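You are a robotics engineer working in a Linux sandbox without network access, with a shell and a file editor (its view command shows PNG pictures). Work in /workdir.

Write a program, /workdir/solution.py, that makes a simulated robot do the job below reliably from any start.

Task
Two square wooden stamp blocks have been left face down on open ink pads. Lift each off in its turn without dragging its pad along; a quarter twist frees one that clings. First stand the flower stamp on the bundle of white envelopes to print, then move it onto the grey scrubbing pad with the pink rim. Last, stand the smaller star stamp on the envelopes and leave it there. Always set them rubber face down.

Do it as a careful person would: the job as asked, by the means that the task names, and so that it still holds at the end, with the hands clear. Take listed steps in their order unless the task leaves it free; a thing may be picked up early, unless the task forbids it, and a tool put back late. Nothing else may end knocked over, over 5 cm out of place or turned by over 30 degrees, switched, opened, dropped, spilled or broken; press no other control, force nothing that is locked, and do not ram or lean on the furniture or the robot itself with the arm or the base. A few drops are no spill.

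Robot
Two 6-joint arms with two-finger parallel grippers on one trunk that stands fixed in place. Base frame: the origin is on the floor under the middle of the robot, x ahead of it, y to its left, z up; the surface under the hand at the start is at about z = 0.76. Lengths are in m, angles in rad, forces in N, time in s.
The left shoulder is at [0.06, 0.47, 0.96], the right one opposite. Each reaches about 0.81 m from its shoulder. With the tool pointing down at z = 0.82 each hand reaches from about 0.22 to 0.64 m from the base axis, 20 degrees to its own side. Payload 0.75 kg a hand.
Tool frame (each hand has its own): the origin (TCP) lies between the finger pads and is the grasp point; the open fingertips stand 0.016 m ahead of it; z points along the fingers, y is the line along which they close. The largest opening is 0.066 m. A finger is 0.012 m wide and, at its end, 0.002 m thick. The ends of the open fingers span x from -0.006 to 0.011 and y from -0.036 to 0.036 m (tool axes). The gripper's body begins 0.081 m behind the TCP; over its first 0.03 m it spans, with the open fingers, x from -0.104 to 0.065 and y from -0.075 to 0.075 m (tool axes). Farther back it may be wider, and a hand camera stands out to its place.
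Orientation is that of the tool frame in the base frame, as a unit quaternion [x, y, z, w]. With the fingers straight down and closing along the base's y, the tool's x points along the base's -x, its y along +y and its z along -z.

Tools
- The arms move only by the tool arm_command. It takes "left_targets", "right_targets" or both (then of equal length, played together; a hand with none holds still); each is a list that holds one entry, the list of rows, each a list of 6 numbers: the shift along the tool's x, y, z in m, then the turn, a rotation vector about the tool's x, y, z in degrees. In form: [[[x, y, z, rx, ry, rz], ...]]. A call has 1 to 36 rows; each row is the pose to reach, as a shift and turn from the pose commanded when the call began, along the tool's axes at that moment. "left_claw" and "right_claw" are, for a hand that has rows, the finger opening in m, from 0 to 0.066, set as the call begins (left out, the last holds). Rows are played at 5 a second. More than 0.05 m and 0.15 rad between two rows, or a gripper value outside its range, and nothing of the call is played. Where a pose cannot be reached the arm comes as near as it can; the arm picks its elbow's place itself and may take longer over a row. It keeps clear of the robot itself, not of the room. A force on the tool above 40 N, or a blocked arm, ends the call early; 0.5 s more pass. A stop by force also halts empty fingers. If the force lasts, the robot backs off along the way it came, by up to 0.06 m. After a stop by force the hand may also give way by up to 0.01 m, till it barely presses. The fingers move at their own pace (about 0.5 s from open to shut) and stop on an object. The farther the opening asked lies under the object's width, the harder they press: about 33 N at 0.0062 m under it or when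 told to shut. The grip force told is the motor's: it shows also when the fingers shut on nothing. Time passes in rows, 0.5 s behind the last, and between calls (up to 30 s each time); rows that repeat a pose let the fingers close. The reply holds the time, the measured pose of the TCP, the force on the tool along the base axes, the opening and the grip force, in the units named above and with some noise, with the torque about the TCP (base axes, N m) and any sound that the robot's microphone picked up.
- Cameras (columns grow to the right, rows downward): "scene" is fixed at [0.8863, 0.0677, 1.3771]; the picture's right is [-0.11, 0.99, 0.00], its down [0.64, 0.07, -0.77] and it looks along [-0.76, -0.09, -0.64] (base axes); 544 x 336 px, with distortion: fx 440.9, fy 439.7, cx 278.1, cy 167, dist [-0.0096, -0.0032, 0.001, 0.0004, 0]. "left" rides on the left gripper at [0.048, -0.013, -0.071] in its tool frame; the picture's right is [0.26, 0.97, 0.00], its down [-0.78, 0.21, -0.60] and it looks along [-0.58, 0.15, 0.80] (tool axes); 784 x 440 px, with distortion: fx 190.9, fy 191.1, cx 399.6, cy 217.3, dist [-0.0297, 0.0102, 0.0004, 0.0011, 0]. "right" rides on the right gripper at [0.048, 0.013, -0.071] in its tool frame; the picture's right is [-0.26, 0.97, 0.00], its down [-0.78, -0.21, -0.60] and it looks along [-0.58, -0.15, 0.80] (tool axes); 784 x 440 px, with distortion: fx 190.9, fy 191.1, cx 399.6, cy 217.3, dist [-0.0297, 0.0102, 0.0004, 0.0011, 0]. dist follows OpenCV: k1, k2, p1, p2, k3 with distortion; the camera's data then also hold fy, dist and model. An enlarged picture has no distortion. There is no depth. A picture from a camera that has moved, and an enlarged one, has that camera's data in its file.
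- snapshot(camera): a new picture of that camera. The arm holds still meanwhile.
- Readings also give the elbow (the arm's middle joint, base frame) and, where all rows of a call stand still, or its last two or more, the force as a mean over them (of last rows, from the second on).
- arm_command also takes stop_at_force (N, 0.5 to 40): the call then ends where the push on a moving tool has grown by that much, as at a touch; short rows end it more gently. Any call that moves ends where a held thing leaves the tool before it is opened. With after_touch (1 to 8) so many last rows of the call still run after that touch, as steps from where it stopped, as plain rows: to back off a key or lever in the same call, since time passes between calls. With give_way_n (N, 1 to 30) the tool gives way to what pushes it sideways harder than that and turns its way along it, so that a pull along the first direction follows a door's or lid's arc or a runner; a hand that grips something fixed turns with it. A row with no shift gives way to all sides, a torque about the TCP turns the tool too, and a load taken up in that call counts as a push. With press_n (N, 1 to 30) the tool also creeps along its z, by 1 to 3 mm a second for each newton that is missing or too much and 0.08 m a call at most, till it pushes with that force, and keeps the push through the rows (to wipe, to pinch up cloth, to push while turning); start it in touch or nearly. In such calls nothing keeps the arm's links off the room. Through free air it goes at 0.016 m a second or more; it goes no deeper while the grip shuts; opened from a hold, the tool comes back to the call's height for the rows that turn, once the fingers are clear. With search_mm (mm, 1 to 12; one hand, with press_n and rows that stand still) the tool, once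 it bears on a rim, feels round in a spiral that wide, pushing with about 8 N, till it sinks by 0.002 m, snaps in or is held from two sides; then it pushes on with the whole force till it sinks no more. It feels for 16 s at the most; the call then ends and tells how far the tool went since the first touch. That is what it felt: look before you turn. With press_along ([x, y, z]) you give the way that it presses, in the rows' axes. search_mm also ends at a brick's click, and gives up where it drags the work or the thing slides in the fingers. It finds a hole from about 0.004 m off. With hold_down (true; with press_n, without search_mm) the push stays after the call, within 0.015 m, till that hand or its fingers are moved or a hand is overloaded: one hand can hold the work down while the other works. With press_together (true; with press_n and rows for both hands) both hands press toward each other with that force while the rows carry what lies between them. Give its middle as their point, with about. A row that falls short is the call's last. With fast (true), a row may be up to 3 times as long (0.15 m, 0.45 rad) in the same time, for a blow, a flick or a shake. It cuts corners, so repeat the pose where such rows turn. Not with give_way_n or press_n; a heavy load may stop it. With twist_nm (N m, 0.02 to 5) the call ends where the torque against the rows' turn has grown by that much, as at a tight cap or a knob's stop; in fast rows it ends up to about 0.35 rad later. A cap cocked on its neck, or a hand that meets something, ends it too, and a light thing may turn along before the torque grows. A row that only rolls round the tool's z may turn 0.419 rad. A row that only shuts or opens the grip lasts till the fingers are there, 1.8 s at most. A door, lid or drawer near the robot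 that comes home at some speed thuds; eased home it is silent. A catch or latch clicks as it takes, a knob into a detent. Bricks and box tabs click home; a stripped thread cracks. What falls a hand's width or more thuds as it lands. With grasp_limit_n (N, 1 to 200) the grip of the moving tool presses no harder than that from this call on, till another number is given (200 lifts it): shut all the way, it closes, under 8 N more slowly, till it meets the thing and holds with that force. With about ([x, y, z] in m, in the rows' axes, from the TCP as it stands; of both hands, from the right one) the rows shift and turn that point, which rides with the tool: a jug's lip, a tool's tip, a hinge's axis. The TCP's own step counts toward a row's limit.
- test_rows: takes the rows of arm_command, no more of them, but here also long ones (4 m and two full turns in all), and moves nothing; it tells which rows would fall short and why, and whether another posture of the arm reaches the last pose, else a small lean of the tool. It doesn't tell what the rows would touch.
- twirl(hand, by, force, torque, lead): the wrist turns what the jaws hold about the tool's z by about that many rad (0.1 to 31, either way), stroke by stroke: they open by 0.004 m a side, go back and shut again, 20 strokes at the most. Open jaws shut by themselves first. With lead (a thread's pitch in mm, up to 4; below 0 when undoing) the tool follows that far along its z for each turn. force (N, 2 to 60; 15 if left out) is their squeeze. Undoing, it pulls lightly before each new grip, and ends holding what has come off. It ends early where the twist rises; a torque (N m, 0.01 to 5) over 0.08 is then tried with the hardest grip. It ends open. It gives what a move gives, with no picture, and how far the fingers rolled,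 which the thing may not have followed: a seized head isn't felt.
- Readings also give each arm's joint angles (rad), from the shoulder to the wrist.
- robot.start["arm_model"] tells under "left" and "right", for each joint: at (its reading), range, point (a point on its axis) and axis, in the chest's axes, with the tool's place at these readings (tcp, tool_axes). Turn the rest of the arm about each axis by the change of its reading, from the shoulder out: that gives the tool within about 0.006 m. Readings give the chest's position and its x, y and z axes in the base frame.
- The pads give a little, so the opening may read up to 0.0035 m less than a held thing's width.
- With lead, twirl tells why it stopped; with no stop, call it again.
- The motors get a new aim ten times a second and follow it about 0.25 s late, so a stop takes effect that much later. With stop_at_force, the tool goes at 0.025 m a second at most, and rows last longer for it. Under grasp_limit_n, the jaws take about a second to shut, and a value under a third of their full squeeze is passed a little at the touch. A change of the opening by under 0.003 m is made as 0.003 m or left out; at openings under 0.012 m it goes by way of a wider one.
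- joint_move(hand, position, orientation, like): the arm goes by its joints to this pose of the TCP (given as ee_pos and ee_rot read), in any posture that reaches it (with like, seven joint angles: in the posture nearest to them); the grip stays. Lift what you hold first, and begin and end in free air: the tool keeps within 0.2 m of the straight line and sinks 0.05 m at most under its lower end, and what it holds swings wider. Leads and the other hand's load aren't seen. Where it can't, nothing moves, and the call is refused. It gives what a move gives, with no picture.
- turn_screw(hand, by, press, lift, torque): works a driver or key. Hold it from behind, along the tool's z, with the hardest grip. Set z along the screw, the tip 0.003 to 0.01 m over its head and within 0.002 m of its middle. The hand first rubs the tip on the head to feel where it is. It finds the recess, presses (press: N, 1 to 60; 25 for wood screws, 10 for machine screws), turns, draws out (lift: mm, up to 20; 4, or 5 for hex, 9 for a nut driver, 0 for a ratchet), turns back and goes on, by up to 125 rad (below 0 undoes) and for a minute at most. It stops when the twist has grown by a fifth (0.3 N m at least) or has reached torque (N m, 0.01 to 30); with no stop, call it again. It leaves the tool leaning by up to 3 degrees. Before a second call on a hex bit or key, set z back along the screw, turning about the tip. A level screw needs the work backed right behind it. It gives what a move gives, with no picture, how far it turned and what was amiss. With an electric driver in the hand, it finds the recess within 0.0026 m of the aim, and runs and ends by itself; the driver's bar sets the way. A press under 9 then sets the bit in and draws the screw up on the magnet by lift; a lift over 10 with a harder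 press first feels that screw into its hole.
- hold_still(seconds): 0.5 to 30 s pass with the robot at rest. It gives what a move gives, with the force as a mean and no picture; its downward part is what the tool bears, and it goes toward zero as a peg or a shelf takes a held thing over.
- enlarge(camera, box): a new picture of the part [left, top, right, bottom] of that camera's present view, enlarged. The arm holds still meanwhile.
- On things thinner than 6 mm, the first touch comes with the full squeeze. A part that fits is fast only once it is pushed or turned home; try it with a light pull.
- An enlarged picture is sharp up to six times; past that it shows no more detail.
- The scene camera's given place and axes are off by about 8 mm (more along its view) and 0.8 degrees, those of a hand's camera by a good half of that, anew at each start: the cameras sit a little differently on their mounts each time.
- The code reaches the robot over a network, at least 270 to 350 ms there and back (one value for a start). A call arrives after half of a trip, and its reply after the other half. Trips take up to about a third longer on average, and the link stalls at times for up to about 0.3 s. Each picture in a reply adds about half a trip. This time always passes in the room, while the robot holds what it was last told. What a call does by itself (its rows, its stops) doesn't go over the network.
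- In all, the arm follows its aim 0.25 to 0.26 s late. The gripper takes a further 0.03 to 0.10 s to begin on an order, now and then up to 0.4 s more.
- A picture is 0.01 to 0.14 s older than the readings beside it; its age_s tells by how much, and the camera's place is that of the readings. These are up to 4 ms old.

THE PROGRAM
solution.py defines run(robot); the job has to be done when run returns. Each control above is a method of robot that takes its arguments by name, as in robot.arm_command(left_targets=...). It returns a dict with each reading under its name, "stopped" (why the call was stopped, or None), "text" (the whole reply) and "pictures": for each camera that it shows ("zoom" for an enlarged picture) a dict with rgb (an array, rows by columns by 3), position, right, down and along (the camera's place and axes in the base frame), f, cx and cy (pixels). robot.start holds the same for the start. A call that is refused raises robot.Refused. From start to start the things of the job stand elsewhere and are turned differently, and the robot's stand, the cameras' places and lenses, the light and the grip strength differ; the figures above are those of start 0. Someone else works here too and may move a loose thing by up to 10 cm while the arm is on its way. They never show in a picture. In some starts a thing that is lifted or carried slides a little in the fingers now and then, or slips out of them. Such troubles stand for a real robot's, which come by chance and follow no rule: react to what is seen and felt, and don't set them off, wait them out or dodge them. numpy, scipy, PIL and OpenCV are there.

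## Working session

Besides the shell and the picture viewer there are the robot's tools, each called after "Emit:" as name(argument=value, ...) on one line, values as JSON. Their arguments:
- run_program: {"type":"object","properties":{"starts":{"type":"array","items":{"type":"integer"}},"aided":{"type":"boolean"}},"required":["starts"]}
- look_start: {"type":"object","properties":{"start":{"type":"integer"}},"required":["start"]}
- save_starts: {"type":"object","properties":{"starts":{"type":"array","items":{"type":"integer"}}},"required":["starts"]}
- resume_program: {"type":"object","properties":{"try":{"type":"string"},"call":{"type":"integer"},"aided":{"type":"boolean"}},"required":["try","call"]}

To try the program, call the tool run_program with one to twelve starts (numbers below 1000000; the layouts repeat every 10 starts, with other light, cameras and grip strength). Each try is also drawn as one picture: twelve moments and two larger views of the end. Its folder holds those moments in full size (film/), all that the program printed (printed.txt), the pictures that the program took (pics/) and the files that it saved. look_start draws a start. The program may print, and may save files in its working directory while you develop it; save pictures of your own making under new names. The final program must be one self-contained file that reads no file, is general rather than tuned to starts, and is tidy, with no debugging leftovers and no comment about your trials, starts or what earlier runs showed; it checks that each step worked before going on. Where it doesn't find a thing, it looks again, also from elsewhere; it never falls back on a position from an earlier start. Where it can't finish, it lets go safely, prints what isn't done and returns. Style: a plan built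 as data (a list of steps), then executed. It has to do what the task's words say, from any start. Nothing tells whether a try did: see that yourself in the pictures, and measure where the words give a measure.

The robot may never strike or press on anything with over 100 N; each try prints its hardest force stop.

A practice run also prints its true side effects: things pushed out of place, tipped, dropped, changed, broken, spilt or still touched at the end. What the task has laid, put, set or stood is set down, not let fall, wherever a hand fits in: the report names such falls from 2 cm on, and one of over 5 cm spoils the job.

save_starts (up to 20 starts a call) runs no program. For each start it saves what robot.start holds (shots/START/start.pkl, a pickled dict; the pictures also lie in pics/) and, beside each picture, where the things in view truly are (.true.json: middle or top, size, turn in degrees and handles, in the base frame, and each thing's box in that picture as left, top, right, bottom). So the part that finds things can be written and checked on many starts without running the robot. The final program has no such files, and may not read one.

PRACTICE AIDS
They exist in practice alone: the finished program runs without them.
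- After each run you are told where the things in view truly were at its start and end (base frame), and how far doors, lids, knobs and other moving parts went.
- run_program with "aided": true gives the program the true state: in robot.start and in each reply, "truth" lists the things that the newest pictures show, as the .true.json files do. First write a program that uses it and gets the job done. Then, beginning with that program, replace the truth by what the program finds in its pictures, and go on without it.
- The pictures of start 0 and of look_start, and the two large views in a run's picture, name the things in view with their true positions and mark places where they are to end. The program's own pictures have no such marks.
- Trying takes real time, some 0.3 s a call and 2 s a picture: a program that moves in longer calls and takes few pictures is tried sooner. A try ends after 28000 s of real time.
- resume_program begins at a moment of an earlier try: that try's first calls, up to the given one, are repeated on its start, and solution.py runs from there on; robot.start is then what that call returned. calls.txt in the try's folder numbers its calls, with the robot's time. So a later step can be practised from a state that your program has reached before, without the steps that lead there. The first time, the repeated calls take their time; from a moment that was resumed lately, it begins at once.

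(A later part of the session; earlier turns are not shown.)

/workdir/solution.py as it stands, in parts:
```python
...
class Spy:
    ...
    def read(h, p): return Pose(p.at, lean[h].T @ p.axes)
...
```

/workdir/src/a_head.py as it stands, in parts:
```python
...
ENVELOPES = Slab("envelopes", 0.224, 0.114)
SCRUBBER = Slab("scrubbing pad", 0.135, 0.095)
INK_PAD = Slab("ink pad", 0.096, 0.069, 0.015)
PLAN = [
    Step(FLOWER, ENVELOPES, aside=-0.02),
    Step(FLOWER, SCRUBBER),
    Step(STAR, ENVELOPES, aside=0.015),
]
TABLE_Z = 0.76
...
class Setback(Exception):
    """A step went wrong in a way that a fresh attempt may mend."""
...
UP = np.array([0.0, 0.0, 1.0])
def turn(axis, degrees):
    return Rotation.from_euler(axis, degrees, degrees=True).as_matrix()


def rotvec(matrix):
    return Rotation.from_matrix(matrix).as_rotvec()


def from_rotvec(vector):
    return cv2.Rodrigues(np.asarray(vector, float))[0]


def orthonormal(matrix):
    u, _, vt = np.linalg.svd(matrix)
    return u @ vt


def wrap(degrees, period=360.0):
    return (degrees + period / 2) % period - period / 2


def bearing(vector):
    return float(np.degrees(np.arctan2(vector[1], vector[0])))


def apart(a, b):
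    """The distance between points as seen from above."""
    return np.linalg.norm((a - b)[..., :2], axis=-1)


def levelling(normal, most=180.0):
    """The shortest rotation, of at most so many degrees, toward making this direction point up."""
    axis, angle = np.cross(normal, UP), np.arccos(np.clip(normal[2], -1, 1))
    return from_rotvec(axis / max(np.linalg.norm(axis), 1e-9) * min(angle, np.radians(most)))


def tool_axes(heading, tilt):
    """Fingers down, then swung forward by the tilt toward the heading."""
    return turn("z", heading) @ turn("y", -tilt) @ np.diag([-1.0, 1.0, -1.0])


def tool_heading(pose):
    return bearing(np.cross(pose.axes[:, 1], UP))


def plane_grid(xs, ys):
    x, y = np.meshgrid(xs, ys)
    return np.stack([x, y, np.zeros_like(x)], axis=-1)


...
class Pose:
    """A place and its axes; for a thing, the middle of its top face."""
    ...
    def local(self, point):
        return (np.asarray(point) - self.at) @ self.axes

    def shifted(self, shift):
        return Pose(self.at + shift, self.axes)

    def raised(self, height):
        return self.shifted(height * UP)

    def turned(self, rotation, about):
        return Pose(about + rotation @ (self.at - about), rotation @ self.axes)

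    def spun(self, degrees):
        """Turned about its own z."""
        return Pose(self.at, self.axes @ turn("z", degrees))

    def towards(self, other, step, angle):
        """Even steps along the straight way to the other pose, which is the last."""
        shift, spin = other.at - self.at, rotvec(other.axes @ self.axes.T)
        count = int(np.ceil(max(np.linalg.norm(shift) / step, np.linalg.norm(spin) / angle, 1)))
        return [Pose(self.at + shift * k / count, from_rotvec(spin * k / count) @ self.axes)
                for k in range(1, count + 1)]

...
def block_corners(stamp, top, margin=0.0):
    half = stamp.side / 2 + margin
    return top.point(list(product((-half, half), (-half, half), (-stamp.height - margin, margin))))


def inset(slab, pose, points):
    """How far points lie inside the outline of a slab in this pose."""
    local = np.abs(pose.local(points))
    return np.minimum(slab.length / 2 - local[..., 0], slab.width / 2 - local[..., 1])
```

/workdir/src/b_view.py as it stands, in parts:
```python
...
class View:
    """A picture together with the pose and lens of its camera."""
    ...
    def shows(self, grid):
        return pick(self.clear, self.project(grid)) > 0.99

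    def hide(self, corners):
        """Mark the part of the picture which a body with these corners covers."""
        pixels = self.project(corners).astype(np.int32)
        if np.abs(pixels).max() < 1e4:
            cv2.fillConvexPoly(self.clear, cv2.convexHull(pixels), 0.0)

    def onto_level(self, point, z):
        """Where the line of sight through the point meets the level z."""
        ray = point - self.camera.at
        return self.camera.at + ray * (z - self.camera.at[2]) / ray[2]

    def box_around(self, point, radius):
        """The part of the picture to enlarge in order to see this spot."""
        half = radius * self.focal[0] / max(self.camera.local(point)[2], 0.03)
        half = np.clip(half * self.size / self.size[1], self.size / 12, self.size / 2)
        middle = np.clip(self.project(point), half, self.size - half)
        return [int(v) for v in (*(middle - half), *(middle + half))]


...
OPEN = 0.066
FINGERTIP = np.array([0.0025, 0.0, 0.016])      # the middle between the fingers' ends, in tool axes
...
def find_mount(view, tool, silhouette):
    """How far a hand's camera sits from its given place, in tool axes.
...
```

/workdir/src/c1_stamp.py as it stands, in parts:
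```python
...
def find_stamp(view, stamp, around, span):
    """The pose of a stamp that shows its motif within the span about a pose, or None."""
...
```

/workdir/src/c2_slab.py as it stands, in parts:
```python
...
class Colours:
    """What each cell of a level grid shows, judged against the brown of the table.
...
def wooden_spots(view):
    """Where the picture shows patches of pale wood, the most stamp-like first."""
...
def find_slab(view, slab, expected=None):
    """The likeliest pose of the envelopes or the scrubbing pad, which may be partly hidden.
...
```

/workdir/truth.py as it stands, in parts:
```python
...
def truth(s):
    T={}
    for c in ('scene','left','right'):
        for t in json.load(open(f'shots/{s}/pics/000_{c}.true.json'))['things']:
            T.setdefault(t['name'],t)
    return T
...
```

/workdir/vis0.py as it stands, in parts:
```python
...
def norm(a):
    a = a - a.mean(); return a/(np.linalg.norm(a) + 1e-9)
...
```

View /workdir/view/t.png

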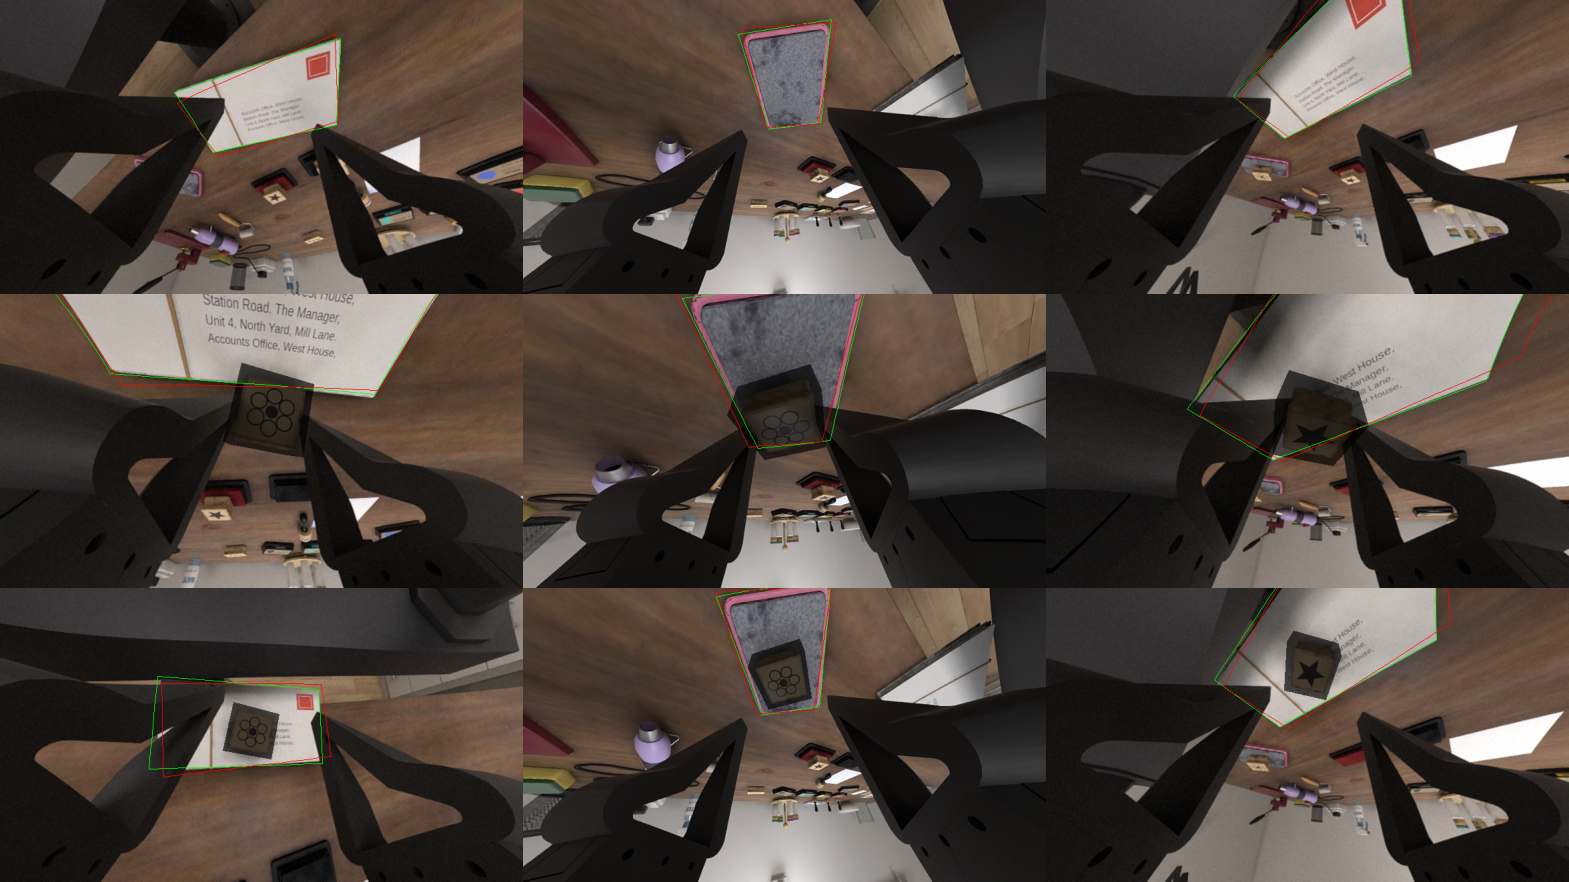

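```bash
cd /workdir && cat >> src/c2_slab.py <<'EOF'
def pad_came_along(before, after, top):
    """Whether the ink pad under a stamp has risen with the hand between two of its pictures."""
    ticks = np.arange(-0.07, 0.07, 0.001)
    spots = plane_grid(ticks, ticks) + [*top.at[:2], TABLE_Z + 0.005]
    carried = (after.camera @ before.camera.inverse()).point(spots)
    usable = before.shows(spots) & after.shows(spots) & after.shows(carried)
    table = Colours(before, spots).table
    if_it_stayed, if_it_came = ((usable & (Colours(after, grid).table != table)).sum() for grid in (spots, carried))
    return if_it_came < if_it_stayed


EOF
cat > src/d_arm.py <<'EOF'
# ---------------------------------------------------------------- one arm

JOINTS = [0, 1, 3, 4, 5, 6]     # the third of the seven readings is a dummy
SHOULDER = 1
# Friction and weight keep the shoulder behind its aim, by far more on the way up.
LAG_RISING, LAG_RESTING, LAG_SINKING = -0.048, -0.022, -0.004


class Kinematics:
    def __init__(self, start, side):
        model = start["arm_model"][side]
        chest = Pose(np.array(start["chest position"]), np.array(start["chest axes"]).T)
        self.zero = np.array(model["at"])[JOINTS]
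        self.limits = np.array(model["range"])[JOINTS].T
        self.points = chest.point(np.array(model["point"])[JOINTS])
        self.axes = np.array(model["axis"])[JOINTS] @ chest.axes.T
        self.axes /= np.linalg.norm(self.axes, axis=1, keepdims=True)
        self.tool = Pose(chest.point(model["tcp"]), orthonormal(chest.axes @ np.array(model["tool_axes"]).T))
        self.shoulder, elbow, wrist = self.points[[SHOULDER, 2, 4]]
        self.hand_length = np.linalg.norm(self.tool.at - wrist)
        self.arm_length = np.linalg.norm(elbow - self.shoulder) + np.linalg.norm(wrist - elbow)

    def shoulder_to_wrist(self, pose):
        return pose.point([0, 0, -self.hand_length]) - self.shoulder

    def forward(self, joints):
        """The tool's pose and the Jacobian."""
        link, points, axes = Pose(np.zeros(3), np.eye(3)), [], []
        for axis, point, angle in zip(self.axes, self.points, joints - self.zero):
            points.append(link.point(point))
            axes.append(link.axes @ axis)
            rotation = from_rotvec(axis * angle)
            link = link @ Pose(point - rotation @ point, rotation)
        tool = link @ self.tool
        return tool, np.vstack([np.cross(axes, tool.at - np.array(points)).T, np.array(axes).T])

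    def inverse(self, pose, joints):
        """The joint angles that come nearest to a pose, in the posture of the given ones."""
        span = self.shoulder_to_wrist(pose)
        pose = pose.shifted(span * min(0.0, (self.arm_length - 0.006) / np.linalg.norm(span) - 1))
        for _ in range(40):
            tool, jacobian = self.forward(joints)
            error = np.r_[pose.at - tool.at, cv2.Rodrigues(pose.axes @ tool.axes.T)[0].ravel()]
            if np.abs(error).max() < 1e-4:
                return joints
            step = np.linalg.solve(jacobian.T @ jacobian + 1e-6 * np.eye(6), jacobian.T @ error)
            joints = np.clip(joints + step * min(1.0, 0.3 / np.abs(step).max()), *self.limits)
        raise Setback("a pose is out of the arm's reach")


class Arm:
    """Moves one hand. Its poses are the readings with the hand's measured lean taken out."""

    def __init__(self, robot, side):
        self.robot, self.side = robot, side
        self.model = Kinematics(robot.start, side)
        self.lean = np.eye(3)
        self.lag = LAG_RESTING
        self.note(robot.start)
        self.lose_command()

    def note(self, reply):
        self.reading = Pose(np.array(reply[f"{self.side}_ee_pos"]),
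                            Rotation.from_quat(reply[f"{self.side}_ee_rot"]).as_matrix())
        self.posture = reply[f"{self.side}_joint angles"]
        self.joints = np.array(self.posture)[JOINTS]
        self.width = reply[f"{self.side}_width"]

    @property
    def pose(self):
        return Pose(self.reading.at, self.lean @ self.reading.axes)

    def as_read(self, pose):
        return Pose(pose.at, self.lean.T @ pose.axes)

    def distance_to(self, point):
        return apart(point, self.model.shoulder)

    def heading_to(self, point):
        return bearing(point - self.model.shoulder)

    def reaches(self, *poses):
        """Whether the arm gets to these poses without being stretched straight or wound up."""
        return all(np.linalg.norm(self.model.shoulder_to_wrist(self.as_read(pose))) < self.model.arm_length - 0.018
                   and abs(wrap(tool_heading(pose) - self.heading_to(pose.at))) < 85 for pose in poses)

    def lose_command(self):
        self.command, self.command_known = self.reading, False

    def anchor(self):
        """In free air: command an absolute pose, so that later rows start from a known one."""
        if self.command_known:
            return
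        pose = self.reading
        try:
            self.note(self.robot.joint_move(
                hand=self.side, position=pose.at.tolist(), like=self.posture,
                orientation=Rotation.from_matrix(pose.axes).as_quat().tolist()))
        except self.robot.Refused:
            return
        self.command, self.command_known = pose, True

    def play(self, aims, **options):
        for first in range(0, len(aims), 36):
            batch = aims[first:first + 36]
            rows = [np.r_[row.at, np.degrees(rotvec(row.axes))].tolist()
                    for row in (self.command.inverse() @ aim for aim in batch)]
            try:
                reply = self.robot.arm_command(**{f"{self.side}_targets": [rows]}, **options)
            except self.robot.Refused as refusal:
                raise Setback(f"a move of the {self.side} arm was refused: {refusal}") from None
            self.note(reply)
            self.command = batch[-1]
            if reply["stopped"]:
                self.lose_command()
                raise Setback(f"the {self.side} arm was stopped: {reply['stopped']}")

    def aim_for(self, joints):
        return self.model.forward(joints + self.lag * np.eye(6)[SHOULDER])[0]

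    def follow(self, path):
        """Go along the poses, with the shoulder's lag added to its aim."""
        joints, shoulder, aims = self.joints, self.joints[SHOULDER], [self.command]
        for pose in path:
            joints = self.model.inverse(self.as_read(pose), joints)
            if abs(joints[SHOULDER] - shoulder) > 0.002:
                self.lag = LAG_RISING if joints[SHOULDER] < shoulder else LAG_SINKING
                shoulder = joints[SHOULDER]
            aims += aims[-1].towards(self.aim_for(joints), 0.048, 0.145)
        self.play(aims[1:] + aims[-1:])
        if np.linalg.norm(self.reading.at - path[-1].at) > 0.035:
            self.lose_command()
            raise Setback(f"the {self.side} arm fell short of its aim")

    def move(self, *poses, step=0.03):
        """Go straight from pose to pose, so far in each row."""
        path = [self.pose]
        for pose in poses:
            path += path[-1].towards(pose, step, 0.12)
        self.follow(path[1:])

    def settle(self, pose, step=0.015, tolerance=0.0025):
        """Go to a pose and take out what the soft joints leave over."""
        aim = pose
        for _ in range(4):
            self.move(aim, step=step)
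            miss = pose.at - self.pose.at
            if np.linalg.norm(miss) < tolerance:
                return
            aim = aim.shifted(0.7 * miss)

    def rise_to(self, z, step=0.015):
        """Go straight up until the hand is at least about this high."""
        goal = Pose(np.array([*self.pose.at[:2], z]), self.pose.axes)
        for extra in (0.0, 0.004, 0.008, 0.012):
            if self.pose.at[2] > z - 0.003:
                return
            self.move(goal.raised(extra), step=step)

    def relax(self):
        """Stay put, but stop pressing on whatever the hand touches."""
        self.lag = LAG_RESTING
        self.play(self.command.towards(self.aim_for(self.joints), 0.048, 0.145))

    def claw(self, width):
        self.play([self.command] * 4, **{f"{self.side}_claw": width})


# ---------------------------------------------------------------- cameras

class Camera:
    def __init__(self, robot, name):
        self.robot, self.name = robot, name

    def look(self):
        return View(self.robot.snapshot(camera=self.name)["pictures"][self.name])

    def enlarge(self, box):
        return View(self.robot.enlarge(camera=self.name, box=box)["pictures"]["zoom"])


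class HandCamera(Camera):
    """Gives its pictures the camera's pose as it is relative to the true fingers."""

    def __init__(self, robot, arm):
        super().__init__(robot, arm.side)
        self.arm = arm
        self.mount = None
        # Over several pictures, only the open fingers stay dark.
        self.silhouette = View(robot.start["pictures"][arm.side]).rgb[..., 0]

    def look(self):
        view = super().look()
        if self.mount is None and self.arm.width > OPEN - 0.001:
            self.silhouette = np.maximum(self.silhouette, view.rgb[..., 0])
            self.mount = find_mount(view, self.arm.reading, self.silhouette)
        return self.corrected(view)

    def enlarge(self, box):
        return self.corrected(super().enlarge(box))

    def corrected(self, view):
        tool = self.arm.reading
        if self.mount is not None:
            view.camera = view.camera.shifted(tool.axes @ self.mount)
        view.camera = view.camera.turned(self.arm.lean, tool.at)
        return view


EOF
cat > src/e_hand.py <<'EOF'
# ---------------------------------------------------------------- handling a stamp

TRAVEL_Z = 0.87         # an empty hand goes from place to place above this
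HOVER = 0.035           # so far over a grasp, the fingertips are clear of the stamp's top
TILTS = range(0, 55, 5)


def grasp_on_stamp(tilt):
    """The tool's pose in a stamp's axes: its sides held low, with the fingertips clear of its face."""
    depth = 0.018 - 0.006 * np.sin(np.radians(tilt))
    axes = tool_axes(0, tilt)
    return Pose(np.array([depth / 2 * np.tan(np.radians(tilt)), 0, -depth]) - axes @ FINGERTIP, axes)


class Hand(Arm):
    """An arm with its camera and with the stamp that it holds."""

    def __init__(self, robot, side):
        super().__init__(robot, side)
        self.camera = HandCamera(robot, self)
        self.rest = Pose(np.array([0.32, np.copysign(0.33, self.model.shoulder[1]), 1.02]), tool_axes(0, 0))
        self.stamp = None
        self.in_hand = None     # the held stamp's pose in tool axes
        self.taken_from = None  # the point that its face stood on

    def travel(self, pose):
        self.rise_to(TRAVEL_Z)
        self.anchor()
        self.move(pose)

    def park(self):
        if np.linalg.norm(self.pose.at - self.rest.at) > 0.03:
            self.travel(self.rest)

    def go_to_see(self, point, distance):
        """Go where the camera sees this point clear of the fingers."""
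        for tilt in TILTS:
            axes = tool_axes(self.heading_to(point), tilt)
            pose = Pose(point - axes @ [0.025, 0, distance], axes)
            if self.reaches(pose):
                break
        self.travel(pose.raised(max(0.0, TRAVEL_Z - pose.at[2])))

    def sight(self, stamp, around, span):
        """Look at a stamp that stands near the hand.

        A slight slope of its top is the hand's own lean, and is taken out of the readings.
        """
        view = self.camera.look()
        top = find_stamp(view, stamp, around, span)
        if top is None:
            raise Setback(f"the {self.side} hand does not see the {stamp.name} where it was")
        if top.slope < 9:
            correction = levelling(top.axes[:, 2])
            self.lean = correction @ self.lean
            top, view.camera = top.turned(correction, self.pose.at), view.camera.turned(correction, self.pose.at)
        view.hide(block_corners(stamp, top, 0.004))
        return top, view

    def close_in(self, stamp, top, grasp):
        """Bring the open fingers round the stamp, aiming anew from each picture."""
        self.travel((top @ grasp).raised(max(HOVER, TRAVEL_Z - (top @ grasp).at[2])))
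        for height, slack in ((HOVER, 0.004), (0.0, 0.003)):
            for _ in range(4):
                self.settle((top @ grasp).raised(height), step=0.012)
                top, _ = self.sight(stamp, top, 0.12 if height else 0.04)
                miss = np.abs(top.local(self.pose.at - height * UP) - grasp.at)
                if miss[1] < slack and miss.max() < 2 * slack:
                    break
                if not height and miss.max() > 0.012:
                    raise Setback(f"the {stamp.name} is not between the fingers")
            else:
                raise Setback(f"the {self.side} hand does not come to rest at the {stamp.name}")
        return top

    def grip(self, stamp, top):
        self.claw(0.0)
        self.stamp, self.in_hand = stamp, self.pose.inverse() @ top
        self.taken_from = top.point([0, 0, -stamp.height])
        self.check_hold()

    def holds(self):
        return self.stamp is not None and -0.005 < self.width - self.stamp.side < 0.004

    def check_hold(self):
        if not self.holds():
            raise Setback(f"the fingers do not hold the {self.stamp.name}")

    def look_past_load(self):
        """Take a picture, see how the stamp now lies in the fingers, and mark what it hides."""
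        self.check_hold()
        view = self.camera.look()
        top = find_stamp(view, self.stamp, self.pose @ self.in_hand, 0.04)
        if top is not None:
            self.in_hand = self.pose.inverse() @ top
        view.hide(block_corners(self.stamp, self.pose @ self.in_hand, 0.004))
        return view

    def look_behind_load(self):
        """The same with all of the picture hidden from the fingertips on."""
        view = self.look_past_load()
        view.hide(self.pose.point(list(product((0.012, -0.03), np.linspace(-0.15, 0.15, 13), (0.016,)))))
        return view

    def underside(self, pose):
        """How high the held stamp's lowest corner is with the hand in this pose."""
        return block_corners(self.stamp, pose @ self.in_hand)[:, 2].min()

    def lift_to(self, z, step=0.01):
        self.rise_to(self.pose.at[2] + z - self.underside(self.pose), step)
        self.check_hold()

    def lift_off_pad(self):
        """Lift the stamp a little; if its pad comes along, set it back and twist it free."""
        for _ in range(3):
            top, before = self.pose @ self.in_hand, self.look_behind_load()
            self.lift_to(self.taken_from[2] + 0.01, step=0.005)
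            if not pad_came_along(before, self.look_behind_load(), top):
                return
            self.touch_down(self.standing_pose(self.taken_from, tool_heading(self.pose)))
            quarter = np.copysign(90, wrap(self.heading_to(top.at) - tool_heading(self.pose)))
            start = self.pose
            self.follow([start.turned(turn("z", angle), top.at) for angle in np.linspace(0, quarter, 16)[1:]])
        self.release()
        raise Setback("the ink pad clings to its stamp")

    def standing_pose(self, spot, heading):
        """The hand's pose, at this heading, in which the held stamp stands level on the spot."""
        top = self.pose @ self.in_hand
        pose = self.pose.turned(levelling(top.axes[:, 2], most=20), top.at)
        pose = pose.turned(turn("z", heading - tool_heading(pose)), top.at).shifted(spot - top.at)
        return pose.raised(spot[2] - self.underside(pose))

    def touch_down(self, pose):
        """Lower the stamp in small steps until the hand no longer follows."""
        self.settle(pose.raised(0.009), step=0.008, tolerance=0.004)
        for depth in np.arange(0.003, 0.03, 0.004):
            self.move(pose.raised(-depth), step=0.004)
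            self.check_hold()
            if self.pose.at[2] - pose.at[2] + depth > 0.006:
                return self.relax()
        raise Setback(f"the {self.stamp.name} meets nothing to stand on")

    def release(self):
        self.stamp = None
        self.claw(OPEN)


EOF
cat > src/f_job.py <<'EOF'
# ---------------------------------------------------------------- carrying out the plan

ATTEMPTS = 7
COMFORTABLE_REACH = 0.69    # up to here a hand needs no more than a moderate tilt
SEARCH_SPOTS = [(0.46, 0.1), (0.46, -0.1), (0.32, 0.1), (0.32, -0.1), (0.48, 0.26), (0.48, -0.26)]


class Job:
    def __init__(self, robot):
        self.scene = Camera(robot, "scene")
        self.hands = [Hand(robot, side) for side in ("left", "right")]
        self.known = {}         # where each thing was last seen
        self.ink_pads = {}      # where each stamp first stood

    @property
    def holder(self):
        return next((hand for hand in self.hands if hand.stamp), None)

    def nearest_hand(self, point):
        return min(self.hands, key=lambda hand: hand.distance_to(point))

    def make_room_for(self, hand):
        for other in self.hands:
            if other is not hand and not other.stamp:
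                other.park()

    # ------------------------------------------------------------ finding things

    def viewpoints(self, thing):
        """Cameras to search with, one after another, each brought into place first."""
        yield self.scene
        self.make_room_for(None)
        yield self.scene
        last = [self.known[thing].at] if thing in self.known else []
        for spot in last + [np.array([x, y, TABLE_Z]) for x, y in SEARCH_SPOTS]:
            hand = self.holder or self.nearest_hand(spot)
            if hand.distance_to(spot) < COMFORTABLE_REACH + 0.05:
                self.make_room_for(hand)
                hand.go_to_see(spot, 0.2)
                yield hand.camera

    def locate(self, thing):
        search = self.search_stamp if isinstance(thing, Stamp) else self.search_slab
        for camera in self.viewpoints(thing):
            if search(thing, camera, camera.look()):
                return self.known[thing]
        raise Setback(f"no camera finds the {thing.name}")

    def search_stamp(self, stamp, camera, view):
        level = TABLE_Z + INK_PAD.height + stamp.height
        spots = wooden_spots(view)[:6]
        if stamp in self.known:
            last = self.known[stamp].at
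            spots = [last] + sorted(spots, key=lambda spot: apart(spot, last))
        for spot in spots:
            if view.shows(spot[None, None]).all():
                close_up = camera.enlarge(view.box_around(spot, 0.07))
                top = find_stamp(close_up, stamp, Pose(np.array([*spot[:2], level]), np.eye(3)), 0.07)
                if top is not None:
                    self.known[stamp] = Pose(close_up.onto_level(top.at, level), turn("z", top.heading))
                    self.ink_pads.setdefault(stamp, self.known[stamp].at)
                    return True
        return False

    def search_slab(self, slab, camera, view):
        if self.holder:
            view.hide(block_corners(self.holder.stamp, self.holder.pose @ self.holder.in_hand, 0.015))
        return self.notice_slab(slab, view, least_seen=0.45)

    def notice_slab(self, slab, view, least_seen):
        """Update a slab's place from a picture; far from its last place, most of it has to show."""
        last = self.known.get(slab)
        sighting = find_slab(view, slab, last)
        if last is None or apart(sighting.pose.at, last.at) > 0.15:
            least_seen = 0.7
        if sighting.seen < least_seen or sighting.wrong > 0.06:
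            return False
        self.known[slab] = sighting.pose
        return True

    # ------------------------------------------------------------ choosing hand, spot and grasp

    def next_hand(self, step):
        """The hand that is to take the stamp on from where this step leaves it, if any."""
        for later in PLAN[PLAN.index(step) + 1:]:
            if later.stamp is step.stamp and later.onto in self.known:
                return self.nearest_hand(self.known[later.onto].at)
        return None

    def spot_for(self, step, hand):
        """Where on the slab the stamp is to stand: near its middle, as far as the hands' reach allows."""
        slab = self.known[step.onto]
        leftward = slab.axes[:, 0] * np.copysign(1, slab.axes[1, 0])
        room = step.onto.length / 2 - step.stamp.side
        hands = (hand, self.next_hand(step) or hand)

        def cost(aside):
            farthest = max(each.distance_to(slab.at + aside * leftward) for each in hands)
            return abs(aside - step.aside) + 3 * max(0.0, farthest - COMFORTABLE_REACH)

        return slab.at + leftward * min([step.aside, *np.linspace(-room, room, 21)], key=cost)

    def raised_things(self):
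        """The slabs with their poses; an ink pad counts in both of the ways that it may lie."""
        slabs = [(slab, self.known[slab]) for slab in (ENVELOPES, SCRUBBER) if slab in self.known]
        return slabs + [(INK_PAD, Pose(at, turn("z", heading))) for at in self.ink_pads.values() for heading in (0, 90)]

    def grasps(self, step, hand):
        """The ways in which a hand can do the step, as (cost, the stamp's pose, grasp on it)."""
        spot = self.spot_for(step, hand)
        goal = Pose(spot + step.stamp.height * UP, turn("z", hand.heading_to(spot)))
        for quarter, tilt in product(range(4), TILTS):
            top, grasp = self.known[step.stamp].spun(90 * quarter), grasp_on_stamp(tilt)
            if hand.reaches(top @ grasp, (top @ grasp).raised(HOVER), (goal @ grasp).raised(HOVER)):
                tips = (top @ grasp).point([FINGERTIP + [0, side * OPEN / 2, 0] for side in (-1, 1)])
                blocked = any(tip[2] < TABLE_Z + slab.height - 0.001 and inset(slab, pose, tip) > -0.008
                              for tip in tips for slab, pose in self.raised_things())
                swing = abs(wrap(top.heading - hand.heading_to(top.at)))
                yield tilt + 0.1 * swing + 100 * blocked, top, grasp

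    def best_grasp(self, step, hands):
        options = [(*option, hand) for hand in hands for option in self.grasps(step, hand)]
        if not options:
            raise Setback(f"no hand reaches both the {step.stamp.name} and the {step.onto.name}")
        return min(options, key=lambda option: option[0])[1:]

    def standing_pose(self, step, hand):
        """How the hand is to set the stamp down; if it can, with a side square to the next hand."""
        spot, follower = self.spot_for(step, hand), self.next_hand(step)
        straight = hand.heading_to(spot)
        swing = wrap(follower.heading_to(spot) - straight, 90) if follower else 0.0
        for share in (1.0, 0.7, 0.4, 0.0):
            pose = hand.standing_pose(spot, straight + share * swing)
            if hand.reaches(pose.raised(HOVER)):
                break
        return pose

    def carrying_height(self, hand, goal):
        """Low over the table, but well above anything on the way."""
        way = np.linspace(hand.pose.at, goal.at, 20)
        stamps_near = any(apart(way, self.known[stamp].at).min() < 0.08
                          for stamp in (FLOWER, STAR) if stamp in self.known and stamp is not hand.stamp)
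        return TABLE_Z + INK_PAD.height + 0.026 + FLOWER.height * stamps_near

    # ------------------------------------------------------------ one step

    def calibrate(self, hand):
        """Show the fingers to their camera against one background after another."""
        for x, y in [self.known[ENVELOPES].at[:2], *SEARCH_SPOTS]:
            spot = np.array([x, y, TABLE_Z])
            if hand.camera.mount is None and hand.distance_to(spot) < COMFORTABLE_REACH + 0.05:
                hand.go_to_see(spot, 0.14)
                hand.camera.look()
        if hand.camera.mount is None:
            raise Setback(f"the {hand.side} camera does not make out its fingertips")

    def fetch(self, step):
        stamp = step.stamp
        for thing in (ENVELOPES, SCRUBBER, STAR, FLOWER):
            if thing in (stamp, step.onto) or thing not in self.known:
                self.locate(thing)
        top, _, hand = self.best_grasp(step, self.hands)
        self.make_room_for(hand)
        if hand.camera.mount is None:
            hand.park()
            hand.camera.look()
            self.calibrate(hand)
        hand.go_to_see(top.at, 0.1)
        self.known[stamp], _ = hand.sight(stamp, top, 0.13)
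        top, grasp, _ = self.best_grasp(step, [hand])
        self.known[stamp] = top = hand.close_in(stamp, top, grasp)
        hand.grip(stamp, top)
        if self.stands_on_ink(hand.taken_from):
            hand.lift_off_pad()

    def stands_on_ink(self, foot):
        return foot[2] > TABLE_Z + 0.004 and all(inset(slab, self.known[slab], foot) < 0
                                                 for slab in (ENVELOPES, SCRUBBER))

    def carry(self, hand, goal):
        height = self.carrying_height(hand, goal)
        try:
            hand.lift_to(height)
            hand.anchor()
            hand.move(goal.raised(height - hand.underside(goal)), step=0.018)
        finally:
            self.known[hand.stamp] = hand.pose @ hand.in_hand

    def deliver(self, step):
        """Carry the stamp until the hand's camera shows the right spot under it, and set it down."""
        hand = self.holder
        goal = self.standing_pose(step, hand)
        for _ in range(6):
            self.carry(hand, goal)
            seen = self.notice_slab(step.onto, hand.look_past_load(), least_seen=0.12)
            if not seen:
                self.locate(step.onto)
            aimed_at, goal = goal, self.standing_pose(step, hand)
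            if seen and apart(goal.at, aimed_at.at) < 0.015:
                hand.touch_down(goal)
                self.known[step.stamp] = hand.pose @ hand.in_hand
                hand.release()
                return self.check_standing(step, hand)
        raise Setback(f"the hand does not get over the {step.onto.name}")

    def check_standing(self, step, hand):
        hand.rise_to(TRAVEL_Z)
        top, view = hand.sight(step.stamp, self.known[step.stamp], 0.06)
        self.known[step.stamp] = top
        self.notice_slab(step.onto, view, least_seen=0.12)
        if top.slope > 1 or inset(step.onto, self.known[step.onto], top.at) < step.stamp.side / 2:
            raise Setback(f"the {step.stamp.name} does not stand squarely on the {step.onto.name}")

    def recover(self):
        """After a setback: a hand without a stamp opens and backs off."""
        for hand in self.hands:
            if not hand.holds():
                if hand.stamp or hand.width < OPEN - 0.002:
                    hand.release()
                hand.rise_to(TRAVEL_Z)

    def carry_out(self, step):
        for attempt in range(ATTEMPTS):
            try:
                if attempt:
                    self.recover()
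                if not self.holder:
                    self.fetch(step)
                self.deliver(step)
                return True
            except Setback as setback:
                print(f"Setback in the step to {step}: {setback}.")
        return False

    # ------------------------------------------------------------ the end

    def put_back(self, hand):
        if hand.holds():
            goal = hand.standing_pose(hand.taken_from, hand.heading_to(hand.taken_from))
            self.carry(hand, goal)
            hand.touch_down(goal)

    def withdraw(self):
        """Leave both hands empty and clear of everything."""
        for hand in self.hands:
            for action in (lambda: self.put_back(hand), hand.release, hand.park):
                try:
                    action()
                except Setback as setback:
                    print(f"While withdrawing: {setback}.")

    def still_stands(self, step):
        try:
            slab, top = self.locate(step.onto), self.locate(step.stamp)
        except Setback:
            return False
        return inset(step.onto, slab, top.at) > 0.01


def run(robot):
    job = Job(robot)
    left_to_do = list(PLAN)
    while left_to_do and job.carry_out(left_to_do[0]):
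        left_to_do.pop(0)
    job.withdraw()
    if not left_to_do:
        last_steps = {step.stamp: step for step in PLAN}.values()
        left_to_do = [step for step in last_steps if not (job.still_stands(step) or job.carry_out(step))]
        job.withdraw()
    for step in left_to_do:
        print(f"Not done: {step}.")
    if not left_to_do:
        print("Done: both stamps stand where they should.")
EOF
cat > src/x_spy.py <<'EOF'


import pickle, sys, traceback
np.set_printoptions(precision=4, suppress=True)
class Spy:
    def __init__(s, robot):
        s._r = robot; s.start = robot.start; s.Refused = robot.Refused; s.truth = {}; s.last = {}; s.log = []; s.calls = []; s.notes = []; s._note(robot.start)
        for c, p in robot.start['pictures'].items(): s._pic('start', c, False, p)
    def _note(s, r):
        for t in r.get('truth') or []: s.truth[t['name']] = t
        s.last.update({k: v for k, v in r.items() if k.startswith(('left_', 'right_', 'clock'))})
    def _pic(s, tag, cam, zoom, p):
        p = dict(p); p['jpg'] = cv2.imencode('.jpg', p.pop('rgb')[:, :, ::-1], [cv2.IMWRITE_JPEG_QUALITY, 96])[1]
        s.log.append(dict(tag=tag, cam=cam, zoom=zoom, pic=p, state=dict(s.last), truth=dict(s.truth), call=len(s.calls)))
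    def __getattr__(s, name):
        def call(**kw):
            tag = '/'.join(f.name for f in traceback.extract_stack()[:-1] if f.filename == traceback.extract_stack()[-1].filename and f.name not in ('run', 'real_run', 'carry_out', 'play', 'follow', 'move', 'look', 'wrapped'))
            fr = sys._getframe(1); me = fr.f_locals.get('self'); ex = {}
            if name == 'arm_command':
                aim = fr.f_locals['batch'][-1]; ex = dict(side=me.side, aim=(aim.at, aim.axes), lag=me.lag, q0=me.joints.copy(), known=me.command_known, n=len(fr.f_locals['batch']))
                try: ex['qaim'] = me.model.inverse(aim, me.joints)
                except Setback: pass
                f2 = sys._getframe(2)
                if 'path' in f2.f_locals: ex['goal'] = f2.f_locals['path'][-1].at
            r = getattr(s._r, name)(**kw); s._note(r)
            s.calls.append(dict(name=name, tag=tag, state=dict(s.last), truth=dict(s.truth), stopped=r.get('stopped'), text=r['text'][:600], **ex))
            for c, p in r.get('pictures', {}).items(): s._pic(tag, kw.get('camera'), c == 'zoom', p)
            return r
        return call
_corrected = HandCamera.corrected
def wrapped(self, view):
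    view = _corrected(self, view); self.robot.log[-1].update(camera=(view.camera.at, view.camera.axes), lean=self.arm.lean, mount=self.mount); return view
HandCamera.corrected = wrapped
real_run = run
def run(robot):
    R = Spy(robot)
    try: real_run(R)
    finally: pickle.dump(dict(pics=R.log, calls=R.calls), open('log.pkl', 'wb'))
EOF
cat > build.sh <<'EOF'
#!/bin/bash
cd /workdir/src
cat a_head.py b_view.py c2_slab.py c1_stamp.py d_arm.py e_hand.py f_job.py > ../solution.py
if [ "$1" = spy ]; then cat x_spy.py >> ../solution.py; fi
cd ..; python3 -c "import ast;ast.parse(open('solution.py').read())"; python3 -m pyflakes solution.py 2>/dev/null; wc -l solution.py
EOF
chmod +x build.sh; ./build.sh spy
```

```text
1172 solution.py
```

Emit:
run_program(starts=[0,3,7], aided=true)

```text
start 0: the program ran to its end; ended at 159 s after 109 calls; force stops 0; side effects: none; picture: runs/008_start0/film.png
truly, at the start (base frame, m): flower stamp middle [0.47, 0.17, 0.787], turned -90.0 degrees; bundle of envelopes middle [0.307, 0.049, 0.767], turned 69.0 degrees; stamp scrubbing pad middle [0.402, -0.149, 0.767], turned 3.0 degrees; star stamp middle [0.48, 0.04, 0.787], turned -90.0 degrees; blue ink pad middle [0.47, 0.17, 0.768], turned -90.0 degrees; red ink pad middle [0.48, 0.04, 0.768], turned -90.0 degrees; ink roller middle [0.567, -0.17, 0.767], turned -90.0 degrees; rubber roller middle [0.635, -0.17, 0.776], turned to 1.8 degrees (shut 0.0, open 360.0); blending tool for blue ink middle [0.603, 0.194, 0.773], turned -84.0 degrees; craft heat tool middle [0.596, -0.285, 0.785], turned -90.0 degrees; white card with a blue corner middle [0.589, 0.276, 0.761], its own corners [[0.52, 0.331, 0.76], [0.519, 0.223, 0.76], [0.659, 0.222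, 0.76], [0.659, 0.33, 0.76]], 100% lying open; heat tool switch middle [0.655, -0.286, 0.815], turned to -12.0 degrees (shut -12.0, open 12.0)
truly, at the end (base frame, m): flower stamp middle [0.404, -0.149, 0.786], turned -135.0 degrees; bundle of envelopes middle [0.308, 0.047, 0.767], turned 69.0 degrees; stamp scrubbing pad middle [0.403, -0.148, 0.767], turned 3.0 degrees; star stamp middle [0.314, 0.063, 0.786], turned -61.0 degrees; embosser lever middle [0.567, -0.49, 0.875], turned to -0.0 degrees (shut 0.0, open 33.0); blue ink pad middle [0.47, 0.168, 0.768], turned -90.0 degrees; craft heat tool middle [0.596, -0.285, 0.785], turned -90.0 degrees; white card with a blue corner middle [0.589, 0.276, 0.761], its own corners [[0.52, 0.331, 0.76], [0.519, 0.223, 0.76], [0.659, 0.222, 0.76], [0.659, 0.33, 0.76]], 100% lying open; ink roller middle [0.567, -0.17, 0.767], turned -90.0 degrees; heat tool switch middle [0.655, -0.286, 0.815], turned to -12.0 degrees (shut -12.0, open 12.0); seal embosser middle [0.587, -0.49, 0.803], turned -90.0 degrees; embosser die middle [0.61, -0.49, 0.783], slid to -0.0 (shut 0.0, open 0.008); blending tool for blue ink middle [0.603, 0.194, 0.773], turned -84.0 degrees; red ink pad middle [0.477, 0.04, 0.768], turned -90.0 degrees; blue foam pad middle [0.642, 0.199, 0.779], turned -84.0 degrees; rubber roller middle [0.635, -0.17, 0.776], turned to 1.8 degrees (shut 0.0, open 360.0)
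truly, parts that move: rubber roller turns from 0 (shut) to 360 (open) degrees: 1.8 at the start, 1.8 to 1.8 on the way, 1.8 at the end; heat tool switch turns from -12 (shut) to 12 (open) degrees: -12 at the start, -12 to -12 on the way, -12 at the end; embosser lever turns from 0 (shut) to 33 (open) degrees: -0 at the start, -0 to -0 on the way, -0 at the end; embosser die slides from 0 (shut) to 8 (open) mm: -0 at the start, -0 to -0 on the way, -0 at the end
Done: both stamps stand where they should.

start 3: the program ran to its end; ended at 173 s after 120 calls; force stops 0; side effects: none; picture: runs/008_start3/film.png
truly, at the start (base frame, m): flower stamp middle [0.47, 0.07, 0.787], turned -90.0 degrees; bundle of envelopes middle [0.281, 0.014, 0.767], turned -106.0 degrees; stamp scrubbing pad middle [0.362, -0.19, 0.767], turned -160.0 degrees; star stamp middle [0.48, -0.06, 0.787], turned -90.0 degrees; ink roller middle [0.567, -0.27, 0.767], turned -90.0 degrees; craft heat tool middle [0.596, -0.385, 0.785], turned -90.0 degrees; rubber roller middle [0.635, -0.27, 0.776], turned to 1.8 degrees (shut 0.0, open 360.0); heat tool switch middle [0.655, -0.386, 0.815], turned to -12.0 degrees (shut -12.0, open 12.0); red ink pad middle [0.48, -0.06, 0.768], turned -90.0 degrees; embosser lever middle [0.567, -0.59, 0.875], turned to -0.0 degrees (shut 0.0, open 33.0); blue ink pad middle [0.47, 0.07, 0.768], turned -90.0 degrees; embosser die middle [0.61, -0.59, 0.783], slid to -0.0 (shut 0.0, open 0.008); seal embosser middle [0.587, -0.59, 0.803], turned -90.0 degrees; blending tool for blue ink middle [0.603, 0.094, 0.773], turned -84.0 degrees; white card with a blue corner middle [0.589, 0.176, 0.761], its own corners [[0.52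, 0.231, 0.76], [0.519, 0.123, 0.76], [0.659, 0.122, 0.76], [0.659, 0.23, 0.76]], 100% lying open
truly, at the end (base frame, m): flower stamp middle [0.362, -0.19, 0.786], turned -47.0 degrees; bundle of envelopes middle [0.282, 0.014, 0.767], turned -106.0 degrees; stamp scrubbing pad middle [0.363, -0.189, 0.767], turned -160.0 degrees; star stamp middle [0.284, 0.028, 0.786], turned -114.0 degrees; ink roller middle [0.567, -0.27, 0.767], turned -90.0 degrees; craft heat tool middle [0.596, -0.385, 0.785], turned -90.0 degrees; blue ink pad middle [0.47, 0.07, 0.768], turned -90.0 degrees; heat tool switch middle [0.655, -0.386, 0.815], turned to -12.0 degrees (shut -12.0, open 12.0); red ink pad middle [0.479, -0.06, 0.768], turned -90.0 degrees; rubber roller middle [0.635, -0.27, 0.776], turned to 1.8 degrees (shut 0.0, open 360.0); white card with a blue corner middle [0.589, 0.176, 0.761], its own corners [[0.52, 0.231, 0.76], [0.519, 0.123, 0.76], [0.659, 0.122, 0.76], [0.659, 0.23, 0.76]], 100% lying open; blank white card middle [0.575, 0.525, 0.761], its own corners [[0.503, 0.575, 0.76], [0.508, 0.467, 0.76], [0.648, 0.475, 0.76], [0.642, 0.582, 0.76]], 100% lying open; blue ink pad lid middle [0.684, 0.351, 0.767], turned -64.0 degrees
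truly, parts that move: rubber roller turns from 0 (shut) to 360 (open) degrees: 1.8 at the start, 1.8 to 1.8 on the way, 1.8 at the end; heat tool switch turns from -12 (shut) to 12 (open) degrees: -12 at the start, -12 to -12 on the way, -12 at the end; embosser lever turns from 0 (shut) to 33 (open) degrees: -0 at the start, -0 to -0 on the way, -0 at the end; embosser die slides from 0 (shut) to 8 (open) mm: -0 at the start, -0 to -0 on the way, -0 at the end
Done: both stamps stand where they should.

start 7: the program ran to its end; ended at 189 s after 136 calls; force stops 0; side effects: none; picture: runs/008_start7/film.png
truly, at the start (base frame, m): flower stamp middle [0.47, 0.17, 0.787], turned -90.0 degrees; bundle of envelopes middle [0.345, 0.175, 0.767], turned -84.0 degrees; stamp scrubbing pad middle [0.384, -0.184, 0.767], turned 107.0 degrees; star stamp middle [0.48, 0.04, 0.787], turned -90.0 degrees; blue ink pad middle [0.47, 0.17, 0.768], turned -90.0 degrees; red ink pad middle [0.48, 0.04, 0.768], turned -90.0 degrees; ink roller middle [0.567, -0.17, 0.767], turned -90.0 degrees; white card with a blue corner middle [0.589, 0.276, 0.761], its own corners [[0.52, 0.331, 0.76], [0.519, 0.223, 0.76], [0.659, 0.222, 0.76], [0.659, 0.33, 0.76]], 100% lying open; blending tool for blue ink middle [0.603, 0.194, 0.773], turned -84.0 degrees; rubber roller middle [0.635, -0.17, 0.776], turned to 1.8 degrees (shut 0.0, open 360.0); blue foam pad middle [0.642, 0.199, 0.779], turned -84.0 degrees; craft heat tool middle [0.596, -0.285, 0.785], turned -90.0 degrees; heat tool switch middle [0.655, -0.286, 0.815], turned to -12.0 degrees (shut -12.0, open 12.0)
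truly, at the end (base frame, m): flower stamp middle [0.346, 0.22, 0.786], turned -115.0 degrees; bundle of envelopes middle [0.345, 0.175, 0.767], turned -84.0 degrees; stamp scrubbing pad middle [0.384, -0.184, 0.767], turned 107.0 degrees; star stamp middle [0.48, 0.04, 0.787], turned -90.0 degrees; embosser lever middle [0.567, -0.49, 0.875], turned to -0.0 degrees (shut 0.0, open 33.0); blue ink pad middle [0.47, 0.171, 0.768], turned -90.0 degrees; white card with a blue corner middle [0.589, 0.276, 0.761], its own corners [[0.52, 0.331, 0.76], [0.519, 0.223, 0.76], [0.659, 0.222, 0.76], [0.659, 0.33, 0.76]], 100% lying open; craft heat tool middle [0.596, -0.285, 0.785], turned -90.0 degrees; ink roller middle [0.567, -0.17, 0.767], turned -90.0 degrees; heat tool switch middle [0.655, -0.286, 0.815], turned to -12.0 degrees (shut -12.0, open 12.0); blending tool for blue ink middle [0.603, 0.194, 0.773], turned -84.0 degrees; seal embosser middle [0.587, -0.49, 0.803], turned -90.0 degrees; embosser die middle [0.61, -0.49, 0.783], slid to -0.0 (shut 0.0, open 0.008); red ink pad middle [0.48, 0.04, 0.768], turned -90.0 degrees; blue foam pad middle [0.642, 0.199, 0.779], turned -84.0 degrees
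truly, parts that move: rubber roller turns from 0 (shut) to 360 (open) degrees: 1.8 at the start, 1.8 to 1.8 on the way, 1.8 at the end; heat tool switch turns from -12 (shut) to 12 (open) degrees: -12 at the start, -12 to -12 on the way, -12 at the end; embosser lever turns from 0 (shut) to 33 (open) degrees: -0 at the start, -0 to -0 on the way, -0 at the end; embosser die slides from 0 (shut) to 8 (open) mm: -0 at the start, -0 to -0 on the way, -0 at the end
Setback in the step to stand the flower stamp on the scrubbing pad: the right hand does not see the flower stamp where it was.
Setback in the step to stand the flower stamp on the scrubbing pad: the left hand does not see the flower stamp where it was.
Setback in the step to stand the flower stamp on the scrubbing pad: the left hand does not see the flower stamp where it was.
Setback in the step to stand the flower stamp on the scrubbing pad: the left hand does not see the flower stamp where it was.
Setback in the step to stand the flower stamp on the scrubbing pad: the left hand does not see the flower stamp where it was.
Setback in the step to stand the flower stamp on the scrubbing pad: the left hand does not see the flower stamp where it was.
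Setback in the step to stand the flower stamp on the scrubbing pad: the left hand does not see the flower stamp where it was.
Not done: stand the flower stamp on the scrubbing pad.
Not done: stand the star stamp on the envelopes.
```

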